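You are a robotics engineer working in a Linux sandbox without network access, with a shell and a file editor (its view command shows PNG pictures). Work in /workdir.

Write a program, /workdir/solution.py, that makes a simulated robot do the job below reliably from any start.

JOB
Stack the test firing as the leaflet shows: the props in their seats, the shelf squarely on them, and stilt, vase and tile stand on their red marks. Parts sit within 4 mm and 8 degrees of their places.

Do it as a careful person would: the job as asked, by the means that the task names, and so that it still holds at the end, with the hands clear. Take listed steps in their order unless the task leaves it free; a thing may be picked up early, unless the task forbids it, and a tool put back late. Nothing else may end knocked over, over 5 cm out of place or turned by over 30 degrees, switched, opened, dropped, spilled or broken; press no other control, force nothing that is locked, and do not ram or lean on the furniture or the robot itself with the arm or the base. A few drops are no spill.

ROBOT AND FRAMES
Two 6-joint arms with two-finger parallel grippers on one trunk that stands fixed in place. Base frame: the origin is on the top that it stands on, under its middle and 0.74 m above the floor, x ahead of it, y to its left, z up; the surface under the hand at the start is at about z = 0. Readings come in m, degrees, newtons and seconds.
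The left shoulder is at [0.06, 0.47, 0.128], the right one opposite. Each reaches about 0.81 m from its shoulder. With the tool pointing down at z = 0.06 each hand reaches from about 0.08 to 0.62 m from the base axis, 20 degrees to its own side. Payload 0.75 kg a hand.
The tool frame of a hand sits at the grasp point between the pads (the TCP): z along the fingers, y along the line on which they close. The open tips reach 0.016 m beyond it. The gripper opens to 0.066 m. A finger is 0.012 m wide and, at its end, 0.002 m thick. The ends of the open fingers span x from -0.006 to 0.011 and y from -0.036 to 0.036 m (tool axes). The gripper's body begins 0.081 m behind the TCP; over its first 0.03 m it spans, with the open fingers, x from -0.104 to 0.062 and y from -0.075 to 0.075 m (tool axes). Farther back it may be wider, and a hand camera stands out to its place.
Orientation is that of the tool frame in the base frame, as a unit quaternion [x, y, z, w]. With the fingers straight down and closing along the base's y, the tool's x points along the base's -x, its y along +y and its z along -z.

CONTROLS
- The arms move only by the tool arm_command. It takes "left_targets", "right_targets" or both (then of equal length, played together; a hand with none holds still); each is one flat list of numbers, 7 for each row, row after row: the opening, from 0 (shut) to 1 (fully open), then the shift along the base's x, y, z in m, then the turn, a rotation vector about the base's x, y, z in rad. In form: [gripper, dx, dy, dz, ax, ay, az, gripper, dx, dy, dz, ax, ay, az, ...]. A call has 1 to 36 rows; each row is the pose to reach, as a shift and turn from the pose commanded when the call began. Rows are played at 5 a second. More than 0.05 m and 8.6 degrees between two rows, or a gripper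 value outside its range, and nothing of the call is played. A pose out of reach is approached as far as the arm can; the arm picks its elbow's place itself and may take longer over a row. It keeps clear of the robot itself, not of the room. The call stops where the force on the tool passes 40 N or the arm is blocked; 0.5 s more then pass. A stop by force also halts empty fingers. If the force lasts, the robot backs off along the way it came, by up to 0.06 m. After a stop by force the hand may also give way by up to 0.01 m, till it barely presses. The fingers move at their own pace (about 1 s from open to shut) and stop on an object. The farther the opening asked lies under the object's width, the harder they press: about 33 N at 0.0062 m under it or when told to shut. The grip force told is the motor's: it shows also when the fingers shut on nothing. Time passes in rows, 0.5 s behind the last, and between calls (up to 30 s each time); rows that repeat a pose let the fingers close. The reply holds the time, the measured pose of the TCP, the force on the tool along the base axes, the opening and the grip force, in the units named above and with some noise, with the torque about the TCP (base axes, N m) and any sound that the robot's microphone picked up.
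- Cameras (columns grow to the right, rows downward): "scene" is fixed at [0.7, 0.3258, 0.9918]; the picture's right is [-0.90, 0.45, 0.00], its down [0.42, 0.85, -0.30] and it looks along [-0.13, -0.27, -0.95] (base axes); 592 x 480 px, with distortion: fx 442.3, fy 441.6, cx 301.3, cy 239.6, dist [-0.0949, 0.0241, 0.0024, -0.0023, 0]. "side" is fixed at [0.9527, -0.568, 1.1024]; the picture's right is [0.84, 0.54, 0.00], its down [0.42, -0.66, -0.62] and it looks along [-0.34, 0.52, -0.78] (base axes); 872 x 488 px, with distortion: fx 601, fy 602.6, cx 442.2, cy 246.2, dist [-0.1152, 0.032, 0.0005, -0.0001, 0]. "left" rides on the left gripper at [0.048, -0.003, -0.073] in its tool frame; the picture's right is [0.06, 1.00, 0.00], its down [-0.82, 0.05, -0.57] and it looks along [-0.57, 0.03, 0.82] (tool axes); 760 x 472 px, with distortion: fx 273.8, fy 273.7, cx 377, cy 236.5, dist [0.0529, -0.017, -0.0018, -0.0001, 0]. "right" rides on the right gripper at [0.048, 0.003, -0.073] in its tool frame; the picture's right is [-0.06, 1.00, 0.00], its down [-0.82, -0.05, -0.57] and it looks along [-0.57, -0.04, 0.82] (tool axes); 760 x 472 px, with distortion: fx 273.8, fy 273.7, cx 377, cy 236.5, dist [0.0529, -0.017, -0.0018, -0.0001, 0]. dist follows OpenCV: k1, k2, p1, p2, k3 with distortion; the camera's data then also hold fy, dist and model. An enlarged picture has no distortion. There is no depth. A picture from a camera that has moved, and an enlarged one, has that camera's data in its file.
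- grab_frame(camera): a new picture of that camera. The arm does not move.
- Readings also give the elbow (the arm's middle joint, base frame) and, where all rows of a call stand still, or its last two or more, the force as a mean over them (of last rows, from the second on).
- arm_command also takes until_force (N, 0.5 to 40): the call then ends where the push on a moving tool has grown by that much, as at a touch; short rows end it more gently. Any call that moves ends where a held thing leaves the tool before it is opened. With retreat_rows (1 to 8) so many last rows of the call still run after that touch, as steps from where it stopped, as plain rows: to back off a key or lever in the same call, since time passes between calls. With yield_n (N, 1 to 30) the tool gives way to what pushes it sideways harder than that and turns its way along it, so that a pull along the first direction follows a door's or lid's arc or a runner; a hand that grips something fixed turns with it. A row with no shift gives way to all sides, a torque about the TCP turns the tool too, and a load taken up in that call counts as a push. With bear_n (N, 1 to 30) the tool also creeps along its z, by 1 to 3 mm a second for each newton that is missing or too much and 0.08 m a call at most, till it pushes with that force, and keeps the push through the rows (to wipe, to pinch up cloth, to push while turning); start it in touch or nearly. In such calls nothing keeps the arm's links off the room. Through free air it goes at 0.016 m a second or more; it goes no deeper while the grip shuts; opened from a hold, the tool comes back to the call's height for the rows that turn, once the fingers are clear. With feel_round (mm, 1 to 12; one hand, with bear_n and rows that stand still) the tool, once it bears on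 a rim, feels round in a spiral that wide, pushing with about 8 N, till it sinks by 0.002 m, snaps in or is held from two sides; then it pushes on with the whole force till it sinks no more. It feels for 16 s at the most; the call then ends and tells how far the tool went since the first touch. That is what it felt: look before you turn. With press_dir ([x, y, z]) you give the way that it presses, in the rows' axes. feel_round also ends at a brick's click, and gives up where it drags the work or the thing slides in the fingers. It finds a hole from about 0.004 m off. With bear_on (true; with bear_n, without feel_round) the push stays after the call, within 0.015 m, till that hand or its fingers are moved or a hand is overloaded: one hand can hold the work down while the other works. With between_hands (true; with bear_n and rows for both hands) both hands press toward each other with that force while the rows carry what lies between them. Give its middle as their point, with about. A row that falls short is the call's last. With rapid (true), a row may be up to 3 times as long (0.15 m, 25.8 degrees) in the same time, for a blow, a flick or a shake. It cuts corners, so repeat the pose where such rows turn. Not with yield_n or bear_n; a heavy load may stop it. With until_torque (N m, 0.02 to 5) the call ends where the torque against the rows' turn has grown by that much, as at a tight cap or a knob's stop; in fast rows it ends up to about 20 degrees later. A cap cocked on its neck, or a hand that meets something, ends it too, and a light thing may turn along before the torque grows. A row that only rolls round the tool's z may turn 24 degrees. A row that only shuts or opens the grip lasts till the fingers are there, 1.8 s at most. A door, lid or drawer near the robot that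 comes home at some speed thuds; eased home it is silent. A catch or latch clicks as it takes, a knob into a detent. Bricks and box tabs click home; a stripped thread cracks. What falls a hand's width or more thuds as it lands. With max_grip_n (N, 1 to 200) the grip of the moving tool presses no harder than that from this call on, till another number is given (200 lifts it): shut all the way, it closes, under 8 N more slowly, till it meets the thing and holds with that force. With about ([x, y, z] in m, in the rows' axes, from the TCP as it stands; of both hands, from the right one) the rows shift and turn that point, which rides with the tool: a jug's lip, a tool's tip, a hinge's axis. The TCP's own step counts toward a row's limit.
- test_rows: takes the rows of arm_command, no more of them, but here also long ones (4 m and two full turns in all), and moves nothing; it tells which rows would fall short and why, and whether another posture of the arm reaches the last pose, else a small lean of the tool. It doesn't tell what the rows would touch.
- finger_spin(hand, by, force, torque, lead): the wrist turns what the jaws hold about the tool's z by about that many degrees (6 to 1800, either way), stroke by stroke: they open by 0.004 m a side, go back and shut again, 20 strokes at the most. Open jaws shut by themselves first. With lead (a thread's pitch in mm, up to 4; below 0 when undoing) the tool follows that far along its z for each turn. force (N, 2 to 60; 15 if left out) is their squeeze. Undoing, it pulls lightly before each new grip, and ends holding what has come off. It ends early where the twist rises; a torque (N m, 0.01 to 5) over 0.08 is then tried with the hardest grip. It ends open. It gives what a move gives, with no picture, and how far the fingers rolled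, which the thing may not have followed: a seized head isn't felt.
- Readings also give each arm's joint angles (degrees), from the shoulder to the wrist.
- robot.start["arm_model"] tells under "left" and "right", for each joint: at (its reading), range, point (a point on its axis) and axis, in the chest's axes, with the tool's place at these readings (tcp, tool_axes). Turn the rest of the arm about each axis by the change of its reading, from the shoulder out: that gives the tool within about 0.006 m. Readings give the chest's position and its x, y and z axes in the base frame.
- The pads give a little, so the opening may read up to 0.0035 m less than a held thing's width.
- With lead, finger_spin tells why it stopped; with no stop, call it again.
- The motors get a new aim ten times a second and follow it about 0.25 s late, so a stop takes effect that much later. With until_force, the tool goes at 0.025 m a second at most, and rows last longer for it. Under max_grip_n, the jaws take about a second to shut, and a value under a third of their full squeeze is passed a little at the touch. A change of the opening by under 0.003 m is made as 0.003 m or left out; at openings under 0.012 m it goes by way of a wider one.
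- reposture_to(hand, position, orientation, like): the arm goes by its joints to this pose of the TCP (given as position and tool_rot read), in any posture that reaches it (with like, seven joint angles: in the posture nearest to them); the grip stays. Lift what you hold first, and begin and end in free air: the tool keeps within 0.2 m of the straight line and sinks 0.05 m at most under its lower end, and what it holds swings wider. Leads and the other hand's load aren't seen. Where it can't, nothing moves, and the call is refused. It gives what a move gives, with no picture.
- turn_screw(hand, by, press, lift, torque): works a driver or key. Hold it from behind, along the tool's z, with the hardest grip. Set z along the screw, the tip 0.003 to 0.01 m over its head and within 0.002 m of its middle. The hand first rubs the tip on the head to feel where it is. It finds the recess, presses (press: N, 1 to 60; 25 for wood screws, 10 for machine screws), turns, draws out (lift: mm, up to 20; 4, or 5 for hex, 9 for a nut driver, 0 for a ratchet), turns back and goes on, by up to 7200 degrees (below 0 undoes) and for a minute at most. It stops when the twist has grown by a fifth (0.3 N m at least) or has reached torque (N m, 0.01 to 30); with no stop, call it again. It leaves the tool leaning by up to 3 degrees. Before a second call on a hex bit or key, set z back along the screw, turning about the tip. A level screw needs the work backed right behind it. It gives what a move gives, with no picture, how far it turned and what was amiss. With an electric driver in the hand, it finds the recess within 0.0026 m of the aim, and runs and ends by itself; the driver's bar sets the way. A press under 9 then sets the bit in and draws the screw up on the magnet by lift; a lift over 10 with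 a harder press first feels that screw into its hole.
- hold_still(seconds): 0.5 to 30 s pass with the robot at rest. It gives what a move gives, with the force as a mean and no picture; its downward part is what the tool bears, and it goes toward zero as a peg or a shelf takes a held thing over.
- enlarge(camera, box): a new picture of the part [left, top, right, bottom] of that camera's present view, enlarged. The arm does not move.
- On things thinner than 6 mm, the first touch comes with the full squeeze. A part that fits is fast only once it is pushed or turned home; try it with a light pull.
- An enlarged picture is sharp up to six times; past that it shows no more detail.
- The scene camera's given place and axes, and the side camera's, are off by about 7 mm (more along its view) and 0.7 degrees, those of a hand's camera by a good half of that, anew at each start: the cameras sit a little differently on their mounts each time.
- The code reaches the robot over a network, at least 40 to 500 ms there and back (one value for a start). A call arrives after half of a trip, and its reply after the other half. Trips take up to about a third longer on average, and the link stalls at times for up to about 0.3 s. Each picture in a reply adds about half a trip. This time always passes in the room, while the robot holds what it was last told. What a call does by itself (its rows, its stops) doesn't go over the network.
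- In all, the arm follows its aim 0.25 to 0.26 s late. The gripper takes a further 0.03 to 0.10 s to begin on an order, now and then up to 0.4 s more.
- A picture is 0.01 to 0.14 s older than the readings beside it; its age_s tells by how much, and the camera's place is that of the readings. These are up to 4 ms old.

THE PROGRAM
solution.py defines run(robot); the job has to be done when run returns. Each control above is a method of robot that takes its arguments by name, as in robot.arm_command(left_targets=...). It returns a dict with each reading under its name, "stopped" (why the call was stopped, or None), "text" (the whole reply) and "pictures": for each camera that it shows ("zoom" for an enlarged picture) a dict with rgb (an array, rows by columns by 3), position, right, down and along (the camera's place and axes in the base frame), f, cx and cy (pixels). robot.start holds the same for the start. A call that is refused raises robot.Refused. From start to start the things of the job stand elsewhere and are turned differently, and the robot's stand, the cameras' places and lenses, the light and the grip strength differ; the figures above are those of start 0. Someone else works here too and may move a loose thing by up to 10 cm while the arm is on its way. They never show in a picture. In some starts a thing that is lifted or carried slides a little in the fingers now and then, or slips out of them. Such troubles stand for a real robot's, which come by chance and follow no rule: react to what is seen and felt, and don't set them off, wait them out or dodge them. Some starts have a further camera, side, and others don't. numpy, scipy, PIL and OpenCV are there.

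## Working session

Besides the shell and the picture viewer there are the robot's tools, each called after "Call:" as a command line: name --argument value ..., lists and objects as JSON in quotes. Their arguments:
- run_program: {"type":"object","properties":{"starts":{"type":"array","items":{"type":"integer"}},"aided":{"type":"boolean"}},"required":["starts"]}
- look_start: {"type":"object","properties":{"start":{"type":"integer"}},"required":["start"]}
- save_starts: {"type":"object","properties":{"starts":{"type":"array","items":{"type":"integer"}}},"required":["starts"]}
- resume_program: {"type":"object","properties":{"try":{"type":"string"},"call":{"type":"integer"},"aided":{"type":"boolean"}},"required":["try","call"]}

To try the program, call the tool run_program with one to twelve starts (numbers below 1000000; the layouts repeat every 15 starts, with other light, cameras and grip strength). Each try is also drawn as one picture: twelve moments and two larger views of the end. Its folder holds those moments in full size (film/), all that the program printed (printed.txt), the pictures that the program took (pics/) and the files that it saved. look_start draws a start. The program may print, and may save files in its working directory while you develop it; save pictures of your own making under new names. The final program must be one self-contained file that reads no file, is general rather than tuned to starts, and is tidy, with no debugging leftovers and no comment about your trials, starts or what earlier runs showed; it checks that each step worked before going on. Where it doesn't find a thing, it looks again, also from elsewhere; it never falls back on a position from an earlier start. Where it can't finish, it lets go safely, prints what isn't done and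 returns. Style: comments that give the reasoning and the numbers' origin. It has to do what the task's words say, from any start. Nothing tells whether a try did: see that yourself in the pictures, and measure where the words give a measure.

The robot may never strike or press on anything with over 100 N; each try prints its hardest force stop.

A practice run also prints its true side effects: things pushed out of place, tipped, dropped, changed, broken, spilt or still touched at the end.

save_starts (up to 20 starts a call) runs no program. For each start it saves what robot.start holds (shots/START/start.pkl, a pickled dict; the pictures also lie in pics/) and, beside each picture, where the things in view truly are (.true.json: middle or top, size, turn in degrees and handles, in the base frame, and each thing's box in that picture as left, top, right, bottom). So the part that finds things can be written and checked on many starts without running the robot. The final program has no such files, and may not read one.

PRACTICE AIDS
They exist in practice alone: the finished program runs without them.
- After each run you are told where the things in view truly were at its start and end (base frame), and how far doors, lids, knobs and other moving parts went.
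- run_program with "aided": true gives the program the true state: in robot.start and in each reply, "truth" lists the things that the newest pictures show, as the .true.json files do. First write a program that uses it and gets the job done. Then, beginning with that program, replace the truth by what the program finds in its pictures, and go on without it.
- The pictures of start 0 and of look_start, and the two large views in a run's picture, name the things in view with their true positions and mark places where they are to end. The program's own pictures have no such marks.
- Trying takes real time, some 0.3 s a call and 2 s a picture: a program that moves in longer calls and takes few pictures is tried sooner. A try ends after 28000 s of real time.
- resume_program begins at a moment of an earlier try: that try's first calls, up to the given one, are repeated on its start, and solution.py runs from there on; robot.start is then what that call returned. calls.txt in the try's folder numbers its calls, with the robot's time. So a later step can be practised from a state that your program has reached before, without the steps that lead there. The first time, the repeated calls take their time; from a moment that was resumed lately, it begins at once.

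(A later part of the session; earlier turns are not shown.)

```bash
cd /workdir && cat src/c_vision.py dev/dims.json
```

```text
# ---------------------------------------------------------------------------
# Seeing: the shapes' edges are drawn into a picture, the real edges are sought
# beside them, and camera and things are moved till the two agree.
# ---------------------------------------------------------------------------
# Brightness, red against green and yellow against blue. The two hues count
# double, since shade changes them less than it changes brightness.
OPPONENT = np.array([[0.33, 0.34, 0.33], [1.2, -1.2, 0], [0.6, 0.6, -1.2]], np.float32)
PAINT_HUES = PAINT_RGB @ OPPONENT.T


class Thing:
    def __init__(self, name, shape, T):
        self.name, self.shape, self.T = name, shape, T

    @property
    def p(self):
        return self.T[:3, 3]


class Picture:
    """A picture with its lens. Camera axes: x right, y down, z along."""

    def __init__(self, data):
        self.rgb = data["rgb"]
        self.size = np.array(self.rgb.shape[1::-1])
        self.f = np.array([data["f"], data.get("fy", data["f"])])
        self.centre = np.array([data["cx"], data["cy"]])
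        self.dist = np.array(data.get("dist", np.zeros(5)), float)
        axes = np.c_[data["right"], data["down"], data["along"]]
        self.told = pose(data["position"], Rotation.from_matrix(axes).as_matrix())
        self.hues = cv2.GaussianBlur(self.rgb.astype(np.float32) @ OPPONENT.T, (0, 0), 0.7)

    def pixels(self, points):
        depth = np.maximum(points[..., 2], 1e-4)
        x, y = points[..., 0] / depth, points[..., 1] / depth
        k1, k2, p1, p2, _ = self.dist
        r2 = np.minimum(x * x + y * y, 3.0)  # the lens model ends at the corners
        gain = 1 + k1 * r2 + k2 * r2 * r2
        bent = np.stack([x * gain + 2 * p1 * x * y + p2 * (r2 + 2 * x * x),
                         y * gain + p1 * (r2 + 2 * y * y) + 2 * p2 * x * y], -1)
        return bent * self.f + self.centre

    def rays(self, pixels):
        rays = np.c_[(pixels - self.centre) / self.f, np.ones(len(pixels))]
        for _ in range(6):
            rays[:, :2] += (pixels - self.pixels(rays)) / self.f
        return rays

    def holds(self, pixels, margin=0):
        return ((pixels >= margin) & (pixels <= self.size - 1 - margin)).all(-1)


def cast(things, camera, rays):
    """Depth, thing and paint that each ray meets first (-1 for none)."""
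    depth = np.full(len(rays), np.inf)
    owner, paint = np.full(len(rays), -1), np.full(len(rays), -1)
    units = rays / norm(rays)[:, None]
    for k, thing in enumerate(things):
        shape, T = thing.shape, inv(camera) @ thing.T
        middle = apply(T, shape.middle)
        near = np.flatnonzero(norm(np.cross(units, middle)) < shape.radius)
        corners = apply(T, shape.points)[shape.faces]
        front = np.flatnonzero(np.linalg.det(corners) < -1e-13)
        if not len(near) or not len(front):
            continue
        # A ray meets a triangle where it is a positive mix of the corners.
        unmix = np.linalg.inv(corners[front]).transpose(2, 1, 0).astype(np.float32)
        mix = rays[near].astype(np.float32) @ unmix
        with np.errstate(divide="ignore"):
            reach = np.where(mix.min(0) >= 0, 1 / mix.sum(0), np.inf)
        face = (reach - shape.lifts[front].astype(np.float32) * 3).argmin(1)
        reach = reach[np.arange(len(near)), face]
        wins = reach < depth[near]
        depth[near[wins]], owner[near[wins]] = reach[wins], k
        paint[near[wins]] = shape.paints[front[face[wins]]]
    return depth, owner, paint


class Edges:
    """Points along the visible edges of some things in one picture."""

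    def __init__(self, picture, camera, things, wanted, spacing=5.0):
        self.picture, self.things = picture, things
        rows = [self._sample(k, camera, spacing)
                for k, thing in enumerate(things) if thing in wanted]
        self.owner, self.local, self.along, self.is_mark, self.source = map(np.concatenate, zip(*rows))
        points, pixels, normals = self.place(camera)
        aside = [picture.rays(pixels + side * normals) for side in (-2, 2)]
        found = cast(things, camera, np.vstack([points / points[:, 2:], *aside]))
        depth, owner, paint = (a.reshape(3, -1) for a in found)
        hidden = depth[0] < points[:, 2] - 3 * MM
        hidden |= ((owner != self.owner) & (depth < points[:, 2] - 6 * MM)).any(0)
        before = np.where(self.is_mark, PAINT_NAMES.index("red"), paint[1])
        self.change = PAINT_HUES[paint[2]] - PAINT_HUES[before]
        self._keep(~hidden & (paint[1:] >= 0).all(0) & (norm(self.change) > 15))

    def _sample(self, k, camera, spacing):
        shape, T = self.things[k].shape, inv(camera) @ self.things[k].T
        front = ((inv(T)[:3, 3] - shape.points[shape.faces[:, 0]]) * shape.normals).sum(1) > 0
        a, b = shape.sides.T
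        shows = (front[a] != front[b]) | (
            front[a] & ((a == b) | (shape.paints[a] != shape.paints[b])))
        lines = np.r_[shape.points[shape.edges[shows]], shape.marks]
        # Short pieces keep the spacing even along lines that run toward the lens.
        count = np.ceil(norm(lines[:, 1] - lines[:, 0]) / (4 * MM) + 1e-6).astype(int)
        line = np.repeat(np.arange(len(lines)), count)
        nth = np.arange(len(line)) - np.repeat(np.cumsum(count) - count, count)
        piece = (lines[line, 1] - lines[line, 0]) / count[line, None]
        start = lines[line, 0] + piece * nth[:, None]
        ends = apply(T, np.stack([start, start + piece], 1))
        pixels = self.picture.pixels(ends)
        seen = (ends[..., 2] > 0.02).all(1) & self.picture.holds(pixels, 6).any(1)
        run = np.r_[0, np.cumsum(norm(pixels[:, 1] - pixels[:, 0]) * seen)]
        stops = np.arange(spacing / 2, run[-1], spacing)
        i = np.searchsorted(run, stops, "right") - 1
        part = (stops - run[i]) / (run[i + 1] - run[i])
        local = start[i] + piece[i] * part[:, None]
        ok = self.picture.holds(self.picture.pixels(apply(T, local)), 6)
        i, local = i[ok], local[ok]
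        source = np.c_[np.r_[np.flatnonzero(shows), len(shape.edges) + np.arange(len(shape.marks))][line[i]], (nth[i] + part[ok]) / count[line[i]]]  #DEV
        return (np.full(len(i), k), local, piece[i] / norm(piece[i])[:, None],
                line[i] >= shows.sum(), source)

    def _keep(self, which):
        for name in ("owner", "local", "along", "is_mark", "change", "source"):
            setattr(self, name, getattr(self, name)[which])

    def place(self, camera):
        """The points in the camera's axes, their pixels and the edges' normals."""
        T = (inv(camera) @ np.array([thing.T for thing in self.things]))[self.owner]
        points = np.einsum("nij,nj->ni", T[:, :3, :3], self.local) + T[:, :3, 3]
        ahead = points + np.einsum("nij,nj->ni", T[:, :3, :3], self.along) * 1e-4
        pixels = self.picture.pixels(points)
        tangents = self.picture.pixels(ahead) - pixels
        tangents /= norm(tangents)[:, None] + 1e-12
        return points, pixels, tangents[:, ::-1] * (1, -1)

    def search(self, camera, reach):
        """Find the real edge within `reach` pixels of each point."""
        points, pixels, normals = self.place(camera)
        if not len(points):
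            self.found, self.weight = pixels, np.zeros(0)
            return
        offsets = np.arange(-reach - 0.5, reach + 0.6, 0.5)
        tangents = normals[:, ::-1] * (-1, 1)

        def slope(offset):
            line = pixels[:, None] + offset[..., None] * normals[:, None]
            total = 0
            for sign, t in itertools.product((-1, 1), (-1.5, 0, 1.5)):
                at = (line + 0.75 * sign * normals[:, None] + t * tangents[:, None]).astype(np.float32)
                total = total + sign * cv2.remap(self.picture.hues, at[..., 0], at[..., 1],
                                                 cv2.INTER_LINEAR, borderMode=cv2.BORDER_REPLICATE)
            return total / 4.5

        # A red line is two opposite edges, one line's width apart.
        half = np.maximum(0.4 * MARK_WIDTH * self.picture.f[0] / points[:, 2], 1.0) * self.is_mark
        step = slope(offsets + half[:, None])
        step = np.where(self.is_mark[:, None, None], (step - slope(offsets - half[:, None])) / 2, step)
        size = norm(step) + 1e-6
        agree = (step * self.change[:, None]).sum(2) / size / norm(self.change)[:, None]
        # Between like colours, shade decides which side is the brighter.
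        agree = np.where(norm(self.change)[:, None] < 45, np.maximum(agree, 0.6), agree)
        score = size * np.clip(1.5 * agree, 0, 1)
        left, mid, right = score[:, :-2], score[:, 1:-1], score[:, 2:]
        peaks = np.where((mid > left) & (mid >= right), mid, 0)
        best = (np.sqrt(peaks) * np.exp(-0.5 * (offsets[1:-1] / reach) ** 2)).argmax(1)
        rows = np.arange(len(best))
        left, mid, right, peak = (a[rows, best] for a in (left, mid, right, peaks))
        fine = np.clip(0.5 * (right - left) / np.maximum(2 * mid - left - right, 1e-6), -1, 1)
        self.found = pixels + (offsets[1:-1][best] + 0.5 * fine)[:, None] * normals
        # Grain gives slopes of about 2 a pixel, a clear edge 10 or more.
        self.weight = np.clip((peak - 2.5) / 7.5, 0, 1)

    def misses(self, camera):
        _, pixels, normals = self.place(camera)
        return ((self.found - pixels) * normals).sum(1)


def fit(pictures, camera, camera_doubt, things, doubts, reaches=(8, 5, 3, 2), riders=()):
    """Move the camera and the things in `doubts` till their edges match.

    A doubt is six standard deviations (shift, turn) that hold a pose near its
    first guess; None holds a thing fixed. Riders move with the camera. Returns
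    the camera, the share of each thing's edge points that were confirmed, and
    their number.
    """
    free = [thing for thing, doubt in doubts.items() if doubt is not None]
    stiffness = np.concatenate([camera_doubt] + [doubts[thing] for thing in free]) ** -2.0
    moved = np.zeros(len(stiffness))
    rides = np.array([thing in riders for thing in things])
    for n, reach in enumerate(reaches):
        if n % 2 == 0:
            views = [Edges(picture, camera, things, doubts) for picture in pictures]
        zooms = [view.picture.f[0] / pictures[0].f[0] for view in views]
        for view, zoom in zip(views, zooms):
            view.search(camera, max(2.5, round(reach * zoom ** (reach > 2.5))))
        for _ in range(3):
            H, g = np.diag(stiffness), -stiffness * moved
            for view, zoom in zip(views, zooms):
                points, pixels, normals = view.place(camera)
                miss = ((view.found - pixels) * normals).sum(1)
                scale = 0.35 * reach * zoom ** (reach > 2.5)
                # Neighbouring points err together, so each counts as 1.5 px of noise.
                weight = view.weight / (1 + (miss / scale) ** 2) ** 2 / 1.5 ** 2
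                pull = np.c_[normals, -(normals * points[:, :2]).sum(1) / points[:, 2]]
                pull = (pull * view.picture.f[0] / points[:, 2:]) @ camera[:3, :3].T
                world = apply(camera, points)
                J = np.zeros((len(miss), len(moved)))
                J[:, :6] = -np.c_[pull, np.cross(world - camera[:3, 3], pull)] * ~rides[view.owner, None]
                for k, thing in enumerate(free, 1):
                    mine = view.owner == things.index(thing)
                    J[mine, 6 * k:6 * k + 6] = np.c_[pull[mine], np.cross(world[mine] - thing.p, pull[mine])]
                H += J.T @ (J * weight[:, None])
                g += J.T @ (miss * weight)
            step = np.linalg.solve(H, g)
            moved += step
            for k, thing in enumerate(free, 1):
                thing.T = nudged(thing.T, step[6 * k:6 * k + 6])
            before, camera = camera, nudged(camera, step[:6])
            for thing in riders:
                thing.T = camera @ inv(before) @ thing.T
    owner = np.concatenate([view.owner for view in views])
    good = np.concatenate([(np.abs(view.misses(camera)) < 1.3) & (view.weight > 0.1) for view in views])
    for k, thing in enumerate(things):
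        thing.points = int((owner == k).sum())
        thing.share = good[owner == k].sum() / max(thing.points, 1)
    spread = np.sqrt(np.diag(np.linalg.inv(H))).reshape(-1, 6)
    for thing, sigma in zip(free, spread[1:]):
        thing.spread = sigma
    fit.views, fit.spread = views, spread[0]  #DEV
    return camera


def align(picture, camera, things, wanted, reach, rolls=(0,), shrink=2):
    """The shift in pixels and the roll that best lay the edges on a picture."""
    edges = Edges(picture, camera, things, wanted, spacing=8.0)
    _, pixels, normals = edges.place(camera)
    if len(pixels) < 10:
        return np.zeros(2), 0.0, 0.0
    small = cv2.GaussianBlur(picture.hues, (0, 0), 0.8 * shrink)[::shrink, ::shrink]
    slopes = np.dstack([cv2.Sobel(small, -1, 1, 0), cv2.Sobel(small, -1, 0, 1)]) / 8
    slopes /= norm(slopes)[..., None] + 6  # so that no one strong edge decides
    pad = int(reach / shrink)
    slopes = np.pad(slopes, ((2 * pad, 2 * pad), (2 * pad, 2 * pad), (0, 0)))
    windows = np.lib.stride_tricks.sliding_window_view(slopes, (2 * pad + 1, 2 * pad + 1), (0, 1))
    steps = ~edges.is_mark
    unit = edges.change / norm(edges.change)[:, None]
    expect = (normals[:, :, None] * unit[:, None]).reshape(-1, 6)[steps].astype(np.float32)
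    best = (-np.inf,)
    for roll in rolls:
        at = (pixels[steps] - picture.centre) @ rot_z(roll)[:2, :2].T + picture.centre
        at = np.clip(np.rint(at / shrink).astype(int) + pad, 0, np.array(windows.shape[1::-1]) - 1)
        score = sum(np.tensordot(e, windows[v, u], 1) for e, (u, v) in zip(expect, at)) / len(at)
        v, u = np.unravel_index(score.argmax(), score.shape)
        best = max(best, (score[v, u], (u - pad) * shrink, (v - pad) * shrink, roll))
    return np.array(best[1:3], float), best[3], best[0]


{"seat_r": 13.475, "seat_a": -47.237, "seat_b": 42.057, "seat_y": 62.059, "ring_x": 18.113, "ring_r": 24.02, "slab_cut": 15.151, "band_lo": 5.15, "band_hi": 17.722, "band_out": 0.147, "slab_hx": 80.356, "slab_hy": 100.2, "sh_hx": 62, "sh_hy": 82, "sh_cx": -37.21, "sh_cr": 20.968, "sh_rx": 39.956, "sh_rhx": 14.981, "sh_rhy": 40.047, "hole_y": 25.003, "hole_hx": 12.899, "hole_hy": 12.879, "prop_r": 12.531, "prop_c": 1.059, "prop_bore": 4.947, "st_r": 21.102, "st_h": 9.339, "st_in": 11.994, "st_sp": 16, "b0": 22.905, "b1": 26.048, "b2": 28.098, "b3": 28.34, "b4": 28.696, "bin": 25.083, "bz1": 4.237, "bz2": 13.718, "bz3": 25.389, "bz4": 36.156, "b5": 25.799, "v0": 17.569, "v1": 23.866, "v2": 26.345, "v3": 23.391, "v4": 22.337, "v5": 12.214, "v6": 11.049, "v7": 14.064, "vin": 6, "vz1": 8.257, "vz2": 21.573, "vz3": 37.586, "vz4": 39.88, "vz5": 54.626, "vz6": 62.92, "vz7": 70.546, "sd_hx": 12.874, "sd_hy": 37.067, "sl_y": 18.014, "sl_hx": 3.938, "sl_hy": 13.402, "t_hx": 3.541, "t_hy": 12.939, "t_dip": 20.723, "t_c": -0.218, "rk_hx": 12.706, "rk_hy": 50.059, "rk_h": 14.194, "bd_hx": 140, "bd_hy": 340, "bd_x": 20, "f_ax": 6.5, "f_bx": -4.5, "f_t": 2, "f_ax2": 22, "f_bx2": -18, "f_in2": 3, "f_t2": 17, "f_z": 16, "f_in": 0}
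```

```bash
cd /workdir && cat dev/base.py dev/util.py dev/vis.py dev/t1.py dev/e4.py
```

```text
import numpy as np, cv2, pickle, time
from scipy.spatial.transform import Rotation as Rot
np.set_printoptions(precision=4,suppress=True,linewidth=160)
DOWN=np.diag([-1.,1,-1])
def ori(az=0,tilt=0,flip=False):
    R=Rot.from_euler('z',az,degrees=True).as_matrix()@Rot.from_euler('y',-tilt,degrees=True).as_matrix()@DOWN
    return R@np.diag([-1.,-1,1]) if flip else R
def proj(p, X):
    X=np.atleast_2d(X)-p['position']
    x=X@p['right']/(X@p['along']); y=X@p['down']/(X@p['along'])
    r2=x*x+y*y; k=p.get('dist',np.zeros(5)); s=1+k[0]*r2+k[1]*r2*r2
    return np.c_[x*s*p['f']+p['cx'], y*s*p['f']+p['cy']]
class B:
    def __init__(s,robot):
        s.robot=robot; s.r=robot.start; s.g={'left':1,'right':1}; s.log=[]
    def pose(s,h):
        return np.array(s.r[h+'_position']),Rot.from_quat(s.r[h+'_tool_rot']).as_matrix()
    def rel(s,h,dp,dr=(0,0,0),g=None,step=0.03,astep=7,hold=0,n=None,**kw):
        dp=np.array(dp,float);dr=np.array(dr,float)
        if g is not None: s.g[h]=g
        if n is None: n=max(1,int(np.ceil(max(np.linalg.norm(dp)/step,np.degrees(np.linalg.norm(dr))/astep))))
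        rows=[[s.g[h],*(dp*i/n),*(dr*i/n)] for i in range(1,n+1)]
        rows+=[rows[-1]]*hold
        s.r=s.robot.arm_command(**{h+'_targets':[float(v) for r in rows for v in r]},**kw)
        if s.r['stopped']: print('STOP',s.r['stopped'])
        return s.r
    def go(s,h,p,R,it=1,**kw):
        for i in range(it):
            p0,R0=s.pose(h)
            s.rel(h,np.array(p)-p0,Rot.from_matrix(R@R0.T).as_rotvec(),**kw)
        p0,R0=s.pose(h)
        print(h,'to',np.array(p),'err mm',(p0-p)*1e3,'deg',np.degrees(Rot.from_matrix(R0@R.T).as_rotvec()),s.r[h+'_joint angles'],s.r[h+'_wrist_force'])
    def keep(s,name,pic):
        s.log.append(dict(name=name,pic=pic,r={k:v for k,v in s.r.items() if k!='pictures'}))
    def shot(s,cam,name):
        r=s.robot.grab_frame(camera=cam); s.keep(name,r['pictures'][cam]); return r['pictures'][cam]
    def zoom(s,cam,X,half,name):
        p=s.robot.start['pictures'][cam]
        u,v=proj(p,X)[0]; H,W=p['rgb'].shape[:2]
        s.box(cam,[max(0,int(u-half)),max(0,int(v-half)),min(W,int(u+half)),min(H,int(v+half))],name)
    def box(s,cam,box,name):
        r=s.robot.enlarge(camera=cam,box=box); s.keep(name,r['pictures']['zoom'])
    def save(s):
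        pickle.dump(s.log,open('log.pkl','wb'))
SIDE={'left':-1,'right':1}
L1=np.hypot(0.3,0.06);BEND=np.arctan2(0.06,0.3);L2=0.3;L3=0.1998
def shoulder(h): return np.array([0.06,-0.47*SIDE[h],0.128])
def rz(a): return Rot.from_rotvec([0,0,a]).as_matrix()
def ry(a): return Rot.from_rotvec([0,a,0]).as_matrix()
def fk(h,q):
    s=SIDE[h]; A=rz(s*q[0]); F=A@ry(q[1]+q[2])
    w=shoulder(h)+A@ry(q[1]+BEND)[:,2]*L1+F[:,2]*L2
    R=F@rz(s*q[3])@ry(q[4])@rz(s*q[5])
    return w+R[:,2]*L3,R
def ik(h,p,R):
    s=SIDE[h]; w=p-R[:,2]*L3-shoulder(h); d=np.linalg.norm(w)
    az=np.arctan2(w[1],w[0]); el=np.arctan2(np.hypot(w[0],w[1]),w[2])
    a=np.arccos(np.clip((L1**2+d*d-L2**2)/(2*L1*d),-1,1)); c=np.arccos(np.clip((d*d-L1**2-L2**2)/(2*L1*L2),-1,1))
    q1=el-a-BEND; q2=c+BEND
    M=(rz(az)@ry(q1+q2)).T@R
    return np.array([s*az,q1,q2,s*np.arctan2(M[1,2],M[0,2]),np.arccos(M[2,2]),s*np.arctan2(M[2,1],-M[2,0])])
def jgo(b,h,p,R,g=None,roll=None):
    """line in position, joint-wise in orientation"""
    p=np.array(p,float); p0,R0=b.pose(h); q0=ik(h,p0,R0); q1=ik(h,p,R)
    d=np.linalg.norm(p-R[:,2]*L3-shoulder(h))
    if g is not None: b.g[h]=g
    n=int(max(2,np.linalg.norm(p-p0)/0.03,np.degrees(np.abs(q1-q0).sum())/7))+1
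    for a in range(0,n,34):
        rows=[]
        pa=p0+(p-p0)*a/n; Ra=fk(h,q0+(q1-q0)*a/n)[1]
        for i in range(a+1,min(n,a+34)+1):
            Ri=fk(h,q0+(q1-q0)*i/n)[1]
            rows.append([b.g[h],*(p0+(p-p0)*i/n-pa),*Rot.from_matrix(Ri@Ra.T).as_rotvec()])
        rows+=[rows[-1]]*2
        b.r=b.robot.arm_command(**{h+'_targets':[float(v) for r in rows for v in r]})
        if b.r['stopped']: print('STOP',b.r['stopped'])
    print(h,p,'reach',round(d,3),'err',((b.pose(h)[0]-p)*1e3).round(1),b.r[h+'_joint angles'])
import cv2, numpy as np, pickle
def sheet(ims,n,out,scale=1):
    H=max(i.shape[0] for i in ims);W=max(i.shape[1] for i in ims)
    ims=[cv2.copyMakeBorder(i,0,H-i.shape[0],0,W-i.shape[1],0) for i in ims]
    while len(ims)%n: ims.append(np.zeros_like(ims[0]))
    im=np.vstack([np.hstack(ims[i:i+n]) for i in range(0,len(ims),n)])
    if scale!=1: im=cv2.resize(im,None,fx=scale,fy=scale,interpolation=cv2.INTER_AREA)
    cv2.imwrite(out,im[...,::-1])
def gamma(im,g): return (255*(im/255.)**g).astype(np.uint8)
def plot(series,W=800,H=260,title='',ylim=None,pts=False):
    im=np.full((H,W,3),255,np.uint8); cols=[(200,0,0),(0,0,220),(0,150,0),(200,120,0),(150,0,150),(0,150,150),(0,0,0)]
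    X=np.concatenate([np.ravel(s[0]) for s in series]);Y=np.concatenate([np.ravel(s[1]) for s in series])
    x0,x1=X.min(),X.max(); y0,y1=ylim or (Y.min(),Y.max())
    f=lambda x,y:np.c_[45+(np.array(x)-x0)/(x1-x0+1e-12)*(W-55),H-20-(np.array(y)-y0)/(y1-y0+1e-12)*(H-40)].round().astype(np.int32)
    for y in np.linspace(y0,y1,5):
        a=f([x0,x1],[y,y]); cv2.line(im,tuple(a[0]),tuple(a[1]),(220,220,220)); cv2.putText(im,f'{y:.3g}',(0,a[0,1]),0,0.4,(0,0,0))
    for x in np.linspace(x0,x1,6):
        a=f([x],[y0]); cv2.putText(im,f'{x:.3g}',(a[0,0]-15,H-4),0,0.4,(0,0,0))
    for k,(x,y) in enumerate(series):
        P=f(x,y)
        if not pts: cv2.polylines(im,[P],False,cols[k%7],1,cv2.LINE_AA)
        for p in P: cv2.circle(im,tuple(p),2 if pts else 1,cols[k%7],-1)
    cv2.putText(im,title,(60,14),0,0.5,(0,0,0)); return im
import sys,pickle,time,json
from util import *
for f in ('a_head','b_shapes','c_vision'): exec(open(f'/workdir/src/{f}.py').read())
np.set_printoptions(precision=2,suppress=True,linewidth=170)
def world(S,dy=0):
    P=dict(table=(.455,.09,.012),board=(.455,.09,.012),slab=(.435,.09,.012),shelf=(.4,.325,.042),prop1=(.54,-.205,.012),prop2=(.528,-.143,.012),prop3=(.54,-.081,.012),stilt=(.54,.25,.012),bowl=(.54,.345,.012),vase=(.385,-.2,.012),stand=(.457,-.11,.012),blue=(.37,-.06,.017),green=(.37,-.12,.017),rack=(.37,-.09,.012))
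    return [Thing(n,S[n.rstrip('123')],pose(np.add(p,(0,dy,0)))) for n,p in P.items()]
def overlay(view,camera,scale=1,found=True):
    im=cv2.resize(view.picture.rgb,None,fx=scale,fy=scale,interpolation=cv2.INTER_CUBIC)
    _,px,n=view.place(camera); m=view.misses(camera) if hasattr(view,'found') else np.zeros(len(px))
    w=getattr(view,'weight',np.ones(len(px)))
    for p,mm,ww,nn in zip(px,m,w,n):
        c=(0,255,0) if abs(mm)<1.3 and ww>0.1 else ((255,0,0) if ww>0.1 else (0,120,255))
        q=((p+0.5)*scale-0.5)
        cv2.circle(im,tuple((q*16).astype(int)),14,c,-1,cv2.LINE_AA,4)
    return im
def tool_of(r,h): return pose(r[h+'_position'],Rotation.from_quat(r[h+'_tool_rot']).as_matrix())
def fingers(S,T,w): return [Thing('finger%d'%s,S['finger%d'%s],T@pose((0,s*w/2,0))) for s in (-1,1)]
def swing(picture,camera,shift,roll):
    return camera@pose(R=turn([shift[1]/picture.f[1],-shift[0]/picture.f[0],0])@rot_z(-roll)) 
exec(open('vis.py').read())
S=make_shapes(D); out={}
for st in (7,4,6):
  L={e['name']:e for e in pickle.load(open(f'../runs/010_start{st}/log.pkl','rb'))}
  ims=[]
  for n,e in L.items():
    if n.endswith('_z') or n in('scene','side'): continue
    t0=time.time(); W=world(S); pic=Picture(e['pic']); cam=pic.told; h=n.split('_')[0]; want={t:None for t in W[1:]}; riders=[]
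    if h in('left','right'):
        T=tool_of(e['r'],h); riders=fingers(S,T,e['r'][h+'_grip_width'])
        sh,roll,sc=align(pic,cam,W+riders,want,44,np.arange(-6,7,1.5)*DEG)
        c2=swing(pic,cam,sh,roll)
        for f in riders: f.T=c2@inv(cam)@f.T
        cam=fit([pic],c2,np.r_[[10*MM]*3,[4*DEG]*3],W+riders,want,(20,14,10,7,5,3,2,2),riders)
        Tt=cam@inv(pic.told)@T; d=step_between(T,Tt)
    else:
        sh,roll,sc=align(pic,cam,W,want,70)
        cam=fit([pic],swing(pic,cam,sh,roll),np.r_[[7*MM]*3,[1*DEG]*3],W,want,(12,8,5,3,2,2)); d=step_between(pic.told,cam)
    out[st,n]=cam
    if h in('left','right'): print(st,n.ljust(16),sh,round(roll/DEG,1),round(sc,2),d[:3]/MM,d[3:]/DEG,' '.join(f'{t.name}:{t.share:.2f}' for t in W if t.points>20),round(time.time()-t0,1))
    ims.append(overlay(fit.views[0],cam))
  sheet(ims[10:],3,f'../v/a{st}.png',0.8); sheet(ims[:10],2,f'../v/b{st}.png')
pickle.dump(out,open('cams.pkl','wb'))
def run(robot):
    b=B(robot); t0=time.time()
    dy=[t for t in robot.start['truth'] if 'slab' in t['name']][0]['centre'][1]-0.09
    D=np.array([0,dy,0])
    jgo(b,'right',[0.36,-0.48,0.26],ori(0)); jgo(b,'left',[0.36,0.52,0.26],ori(0))
    for cam in ('scene','side'):
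        b.shot(cam,cam)
        for nm,X in dict(props=[0.535,-0.143,0.04],stilt=[0.54,0.3,0.02],shelf=[0.4,0.325,0.04],vase=[0.40,-0.14,0.04],slab=[0.435,0.09,0.04]).items():
            b.zoom(cam,X+D,65 if nm in('slab','shelf') else 50,cam+'_'+nm)
    def visit(h,name,P,az,tilt,flip=False,zoom=True):
        P=np.array(P)+D; R=ori(az,tilt,flip)
        p0,R0=b.pose(h)
        if p0[2]<0.15: jgo(b,h,[p0[0],p0[1],0.16],R0)
        up=P.copy(); up[2]=max(P[2],0.16); up[:2]-=0.03*R[:2,2]
        jgo(b,h,up,R); jgo(b,h,P,R)
        b.shot(h,h+'_'+name)
        if zoom: b.box(h,[190,30,570,266],h+'_'+name+'_z')
    visit('left','bowlside',[0.52,0.42,0.075],-70,40)
    visit('left','shelfside',[0.42,0.47,0.075],-90,40)
    visit('left','bowl',[0.54,0.345,0.095],-15,10)
    visit('left','stilt',[0.54,0.25,0.07],-25,10)
    visit('left','shelf',[0.4,0.325,0.10],0,0)
    visit('left','slab',[0.435,0.09,0.10],-40,20)
    visit('left','slab2',[0.435,0.09,0.12],-75,30)
    visit('left','slabf',[0.435,0.09,0.12],-75,30,True)
    visit('left','slabf2',[0.40,0.09,0.15],-90,20,True)
    jgo(b,'left',[0.40,0.2,0.2],ori(-75,20,True))
    jgo(b,'left',[0.36,0.52,0.26],ori(0))
    visit('right','vaseside',[0.385,-0.29,0.075],90,40)
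    visit('right','propside',[0.52,-0.29,0.075],80,40)
    visit('right','props',[0.53,-0.143,0.13],35,25)
    visit('right','vase',[0.385,-0.2,0.135],40,0)
    visit('right','tiles',[0.38,-0.09,0.12],10,10)
    visit('right','stand',[0.457,-0.11,0.125],90,25)
    visit('right','slab',[0.44,0.03,0.12],55,35)
    visit('right','slabf',[0.44,0.03,0.13],90,40,True)
    visit('right','standf',[0.457,-0.11,0.135],90,30,True)
    b.save(); print('real',time.time()-t0)
```

```bash
cd /workdir && cat dev/calib.py; cat shots/7/pics/*scene.true.json | head -80; ls shots/7 shots/7/pics
```

```text
exec(open('vis.py').read())
cams=pickle.load(open('cams.pkl','rb'))
bad={(7,'right_vase'),(7,'right_tiles'),(7,'right_standf'),(4,'left_bowlside'),(7,'right_vaseside'),(7,'right_propside')}
V=[]
for st in (7,4,6):
  L={e['name']:e for e in pickle.load(open(f'../runs/010_start{st}/log.pkl','rb'))}
  for (s,n),cam in cams.items():
    if s!=st or (s,n) in bad: continue
    h=n.split('_')[0]
    pics=[Picture(L[n]['pic'])]+([Picture(L[n+'_z']['pic'])] if n+'_z' in L else [])
    for p in pics: p.rgb=None
    V.append(dict(key=(s,n),pics=pics,cam=cam,hand=h in('left','right'),rel=inv(pics[0].told)@tool_of(L[n]['r'],h) if h in('left','right') else None))
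  del L
keys=[k for k in D if not k.startswith('f_') and k not in('bd_hx','bd_hy','bd_x','st_sp','vin','sh_hx','sh_hy')]
def lines_of(sh): return np.r_[sh.points[sh.edges],sh.marks]
for it,reach in enumerate(eval(sys.argv[1])):
    S=make_shapes(D); dS=[]
    L0={n:lines_of(s) for n,s in S.items()}
    for k in keys:
        S2=make_shapes({**D,k:D[k]+0.01}); dS.append({n:(lines_of(S2[n])-L0[n])/0.01 for n in S})
    n=len(keys); H=np.eye(n)/1.0**2; g=np.zeros(n); rms=[]
    for v in V:
        W=world(S); want={t:None for t in W[1:]}
        riders=[]
        if v['hand']:
            Sf=make_shapes({**D,'f_ax':12,'f_bx':-9,'f_ax2':30,'f_bx2':-25,'f_in':-4,'f_in2':-3,'f_t':10,'f_t2':26,'f_z':22}) if 'Sf' not in globals() else Sf
            riders=fingers(Sf,v['cam']@v['rel'],0.066)
        cam=v['cam']=fit(v['pics'],v['cam'],np.r_[[7*MM]*3,[1*DEG]*3],W+riders,want,(4,3) if it else (8,5,4,3),riders)
        Hc=np.zeros((n+6,n+6)); gc=np.zeros(n+6); Hc[n:,n:]=np.diag(np.r_[[10*MM]*3,[1*DEG]*3]**-2)
        for view in fit.views:
            view.search(cam,reach)
            points,pixels,normals=view.place(cam); miss=view.misses(cam)
            w=view.weight/(1+(miss/(0.35*reach))**2)**2/1.5**2
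            pull=np.c_[normals,-(normals*points[:,:2]).sum(1)/points[:,2]]; pull=(pull*view.picture.f[0]/points[:,2:])@cam[:3,:3].T
            wd=apply(cam,points); J=np.zeros((len(miss),n+6)); J[:,n:]=-np.c_[pull,np.cross(wd-cam[:3,3],pull)]
            for k,t in enumerate(W):
                m=view.owner==k
                if not m.any(): continue
                e=view.source[m,0].astype(int); f=view.source[m,1:]
                for j in range(n):
                    d=dS[j][t.name.rstrip('123')]
                    if d.any(): J[m,j]=((d[e,0]*(1-f)+d[e,1]*f)*pull[m]).sum(1)
            Hc+=J.T@(J*w[:,None]); gc+=J.T@(miss*w); rms.append(np.median(np.abs(miss)))
        K=Hc[:n,n:]@np.linalg.inv(Hc[n:,n:]); H+=Hc[:n,:n]-K@Hc[n:,:n]; g+=gc[:n]-K@gc[n:]
    st=np.linalg.solve(H,g); sg=np.sqrt(np.diag(np.linalg.inv(H)))
    for k,s in zip(keys,st): D[k]=round(float(D[k]+s),3)
    print(it,np.mean(rms),np.abs(st).max(),flush=True)
print(', '.join(f'{k}={D[k]:.2f}({s:.2f})' for k,s in zip(keys,sg)))
json.dump(D,open('dims.json','w'))
cams.update({v['key']:v['cam'] for v in V}); pickle.dump(cams,open('cams.pkl','wb'))
{"time_s": 0.0, "things": [{"name": "kiln prop", "centre": [0.54, -0.205, 0.044], "size": [0.026, 0.024, 0.064], "yaw": 90.0, "tilt": 0, "foot_top_z": [0.012, 0.076], "box": [153, 269, 173, 287]}, {"name": "kiln prop", "centre": [0.528, -0.143, 0.044], "size": [0.026, 0.024, 0.064], "yaw": 90.0, "tilt": 0, "foot_top_z": [0.012, 0.076], "box": [183, 255, 201, 274]}, {"name": "kiln prop", "centre": [0.54, -0.081, 0.044], "size": [0.026, 0.024, 0.064], "yaw": 90.0, "tilt": 0, "foot_top_z": [0.012, 0.076], "box": [214, 253, 231, 272]}, {"name": "crown stilt", "centre": [0.54, 0.25, 0.019], "size": [0.043, 0.041, 0.014], "yaw": 90.0, "tilt": 0, "foot_top_z": [0.012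, 0.026], "box": [368, 217, 389, 237]}, {"name": "glazed tea bowl", "centre": [0.54, 0.345, 0.03], "size": [0.057, 0.054, 0.036], "yaw": 90.0, "tilt": 0, "foot_top_z": [0.012, 0.048], "box": [408, 199, 438, 228]}, {"name": "slotted kiln shelf", "centre": [0.4, 0.325, 0.047], "size": [0.164, 0.124, 0.01], "yaw": 90.0, "tilt": 0, "foot_top_z": [0.042, 0.052], "box": [350, 119, 441, 190]}, {"name": "glazed bud vase", "centre": [0.385, -0.2, 0.047], "size": [0.052, 0.049, 0.07], "yaw": 90.0, "tilt": 0, "foot_top_z": [0.012, 0.082], "box": [140, 194, 167, 221]}, {"name": "tile stand", "centre": [0.457, -0.11, 0.021], "size": [0.074, 0.026, 0.018], "yaw": 90.0, "tilt": 0, "foot_top_z": [0.012, 0.03], "box": [184, 221, 222, 242]}, {"name": "dipped test tile", "centre": [0.37, -0.06, 0.042], "size": [0.026, 0.007, 0.05], "yaw": 90.0, "tilt": 0, "foot_top_z": [0.017, 0.067], "box": [207, 177, 224, 191]}, {"name": "dipped test tile", "centre": [0.37, -0.12, 0.042], "size": [0.026, 0.007, 0.05], "yaw": 90.0, "tilt": 0, "foot_top_z": [0.017, 0.067], "box": [179, 184, 196, 198]}, {"name": "test firing leaflet", "centre": [0.188, 0.105, 0.133], "size": [0.42, 0.193, 0.265], "yaw": 90.0, "tilt": 0, "foot_top_z": [0.0, 0.265], "box": [143, -11, 373, 160]}, {"name": "kiln floor slab", "centre": [0.435, 0.09, 0.027], "size": [0.2, 0.16, 0.03], "yaw": 90.0, "tilt": 0, "foot_top_z": [0.012, 0.042], "box": [239, 152, 347, 245]}, {"name": "kiln ware board", "centre": [0.455, 0.09, 0.021], "size": [0.68, 0.28, 0.042], "yaw": 90.0, "tilt": 0, "foot_top_z": [0.0, 0.042], "box": [129, 118, 465, 312]}]}shots/7:
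pics
start.pkl

shots/7/pics:
000_left.json
000_left.png
000_left.true.json
000_right.json
000_right.png
000_right.true.json
000_scene.json
000_scene.png
000_scene.true.json
000_side.json
000_side.png
000_side.true.json
```

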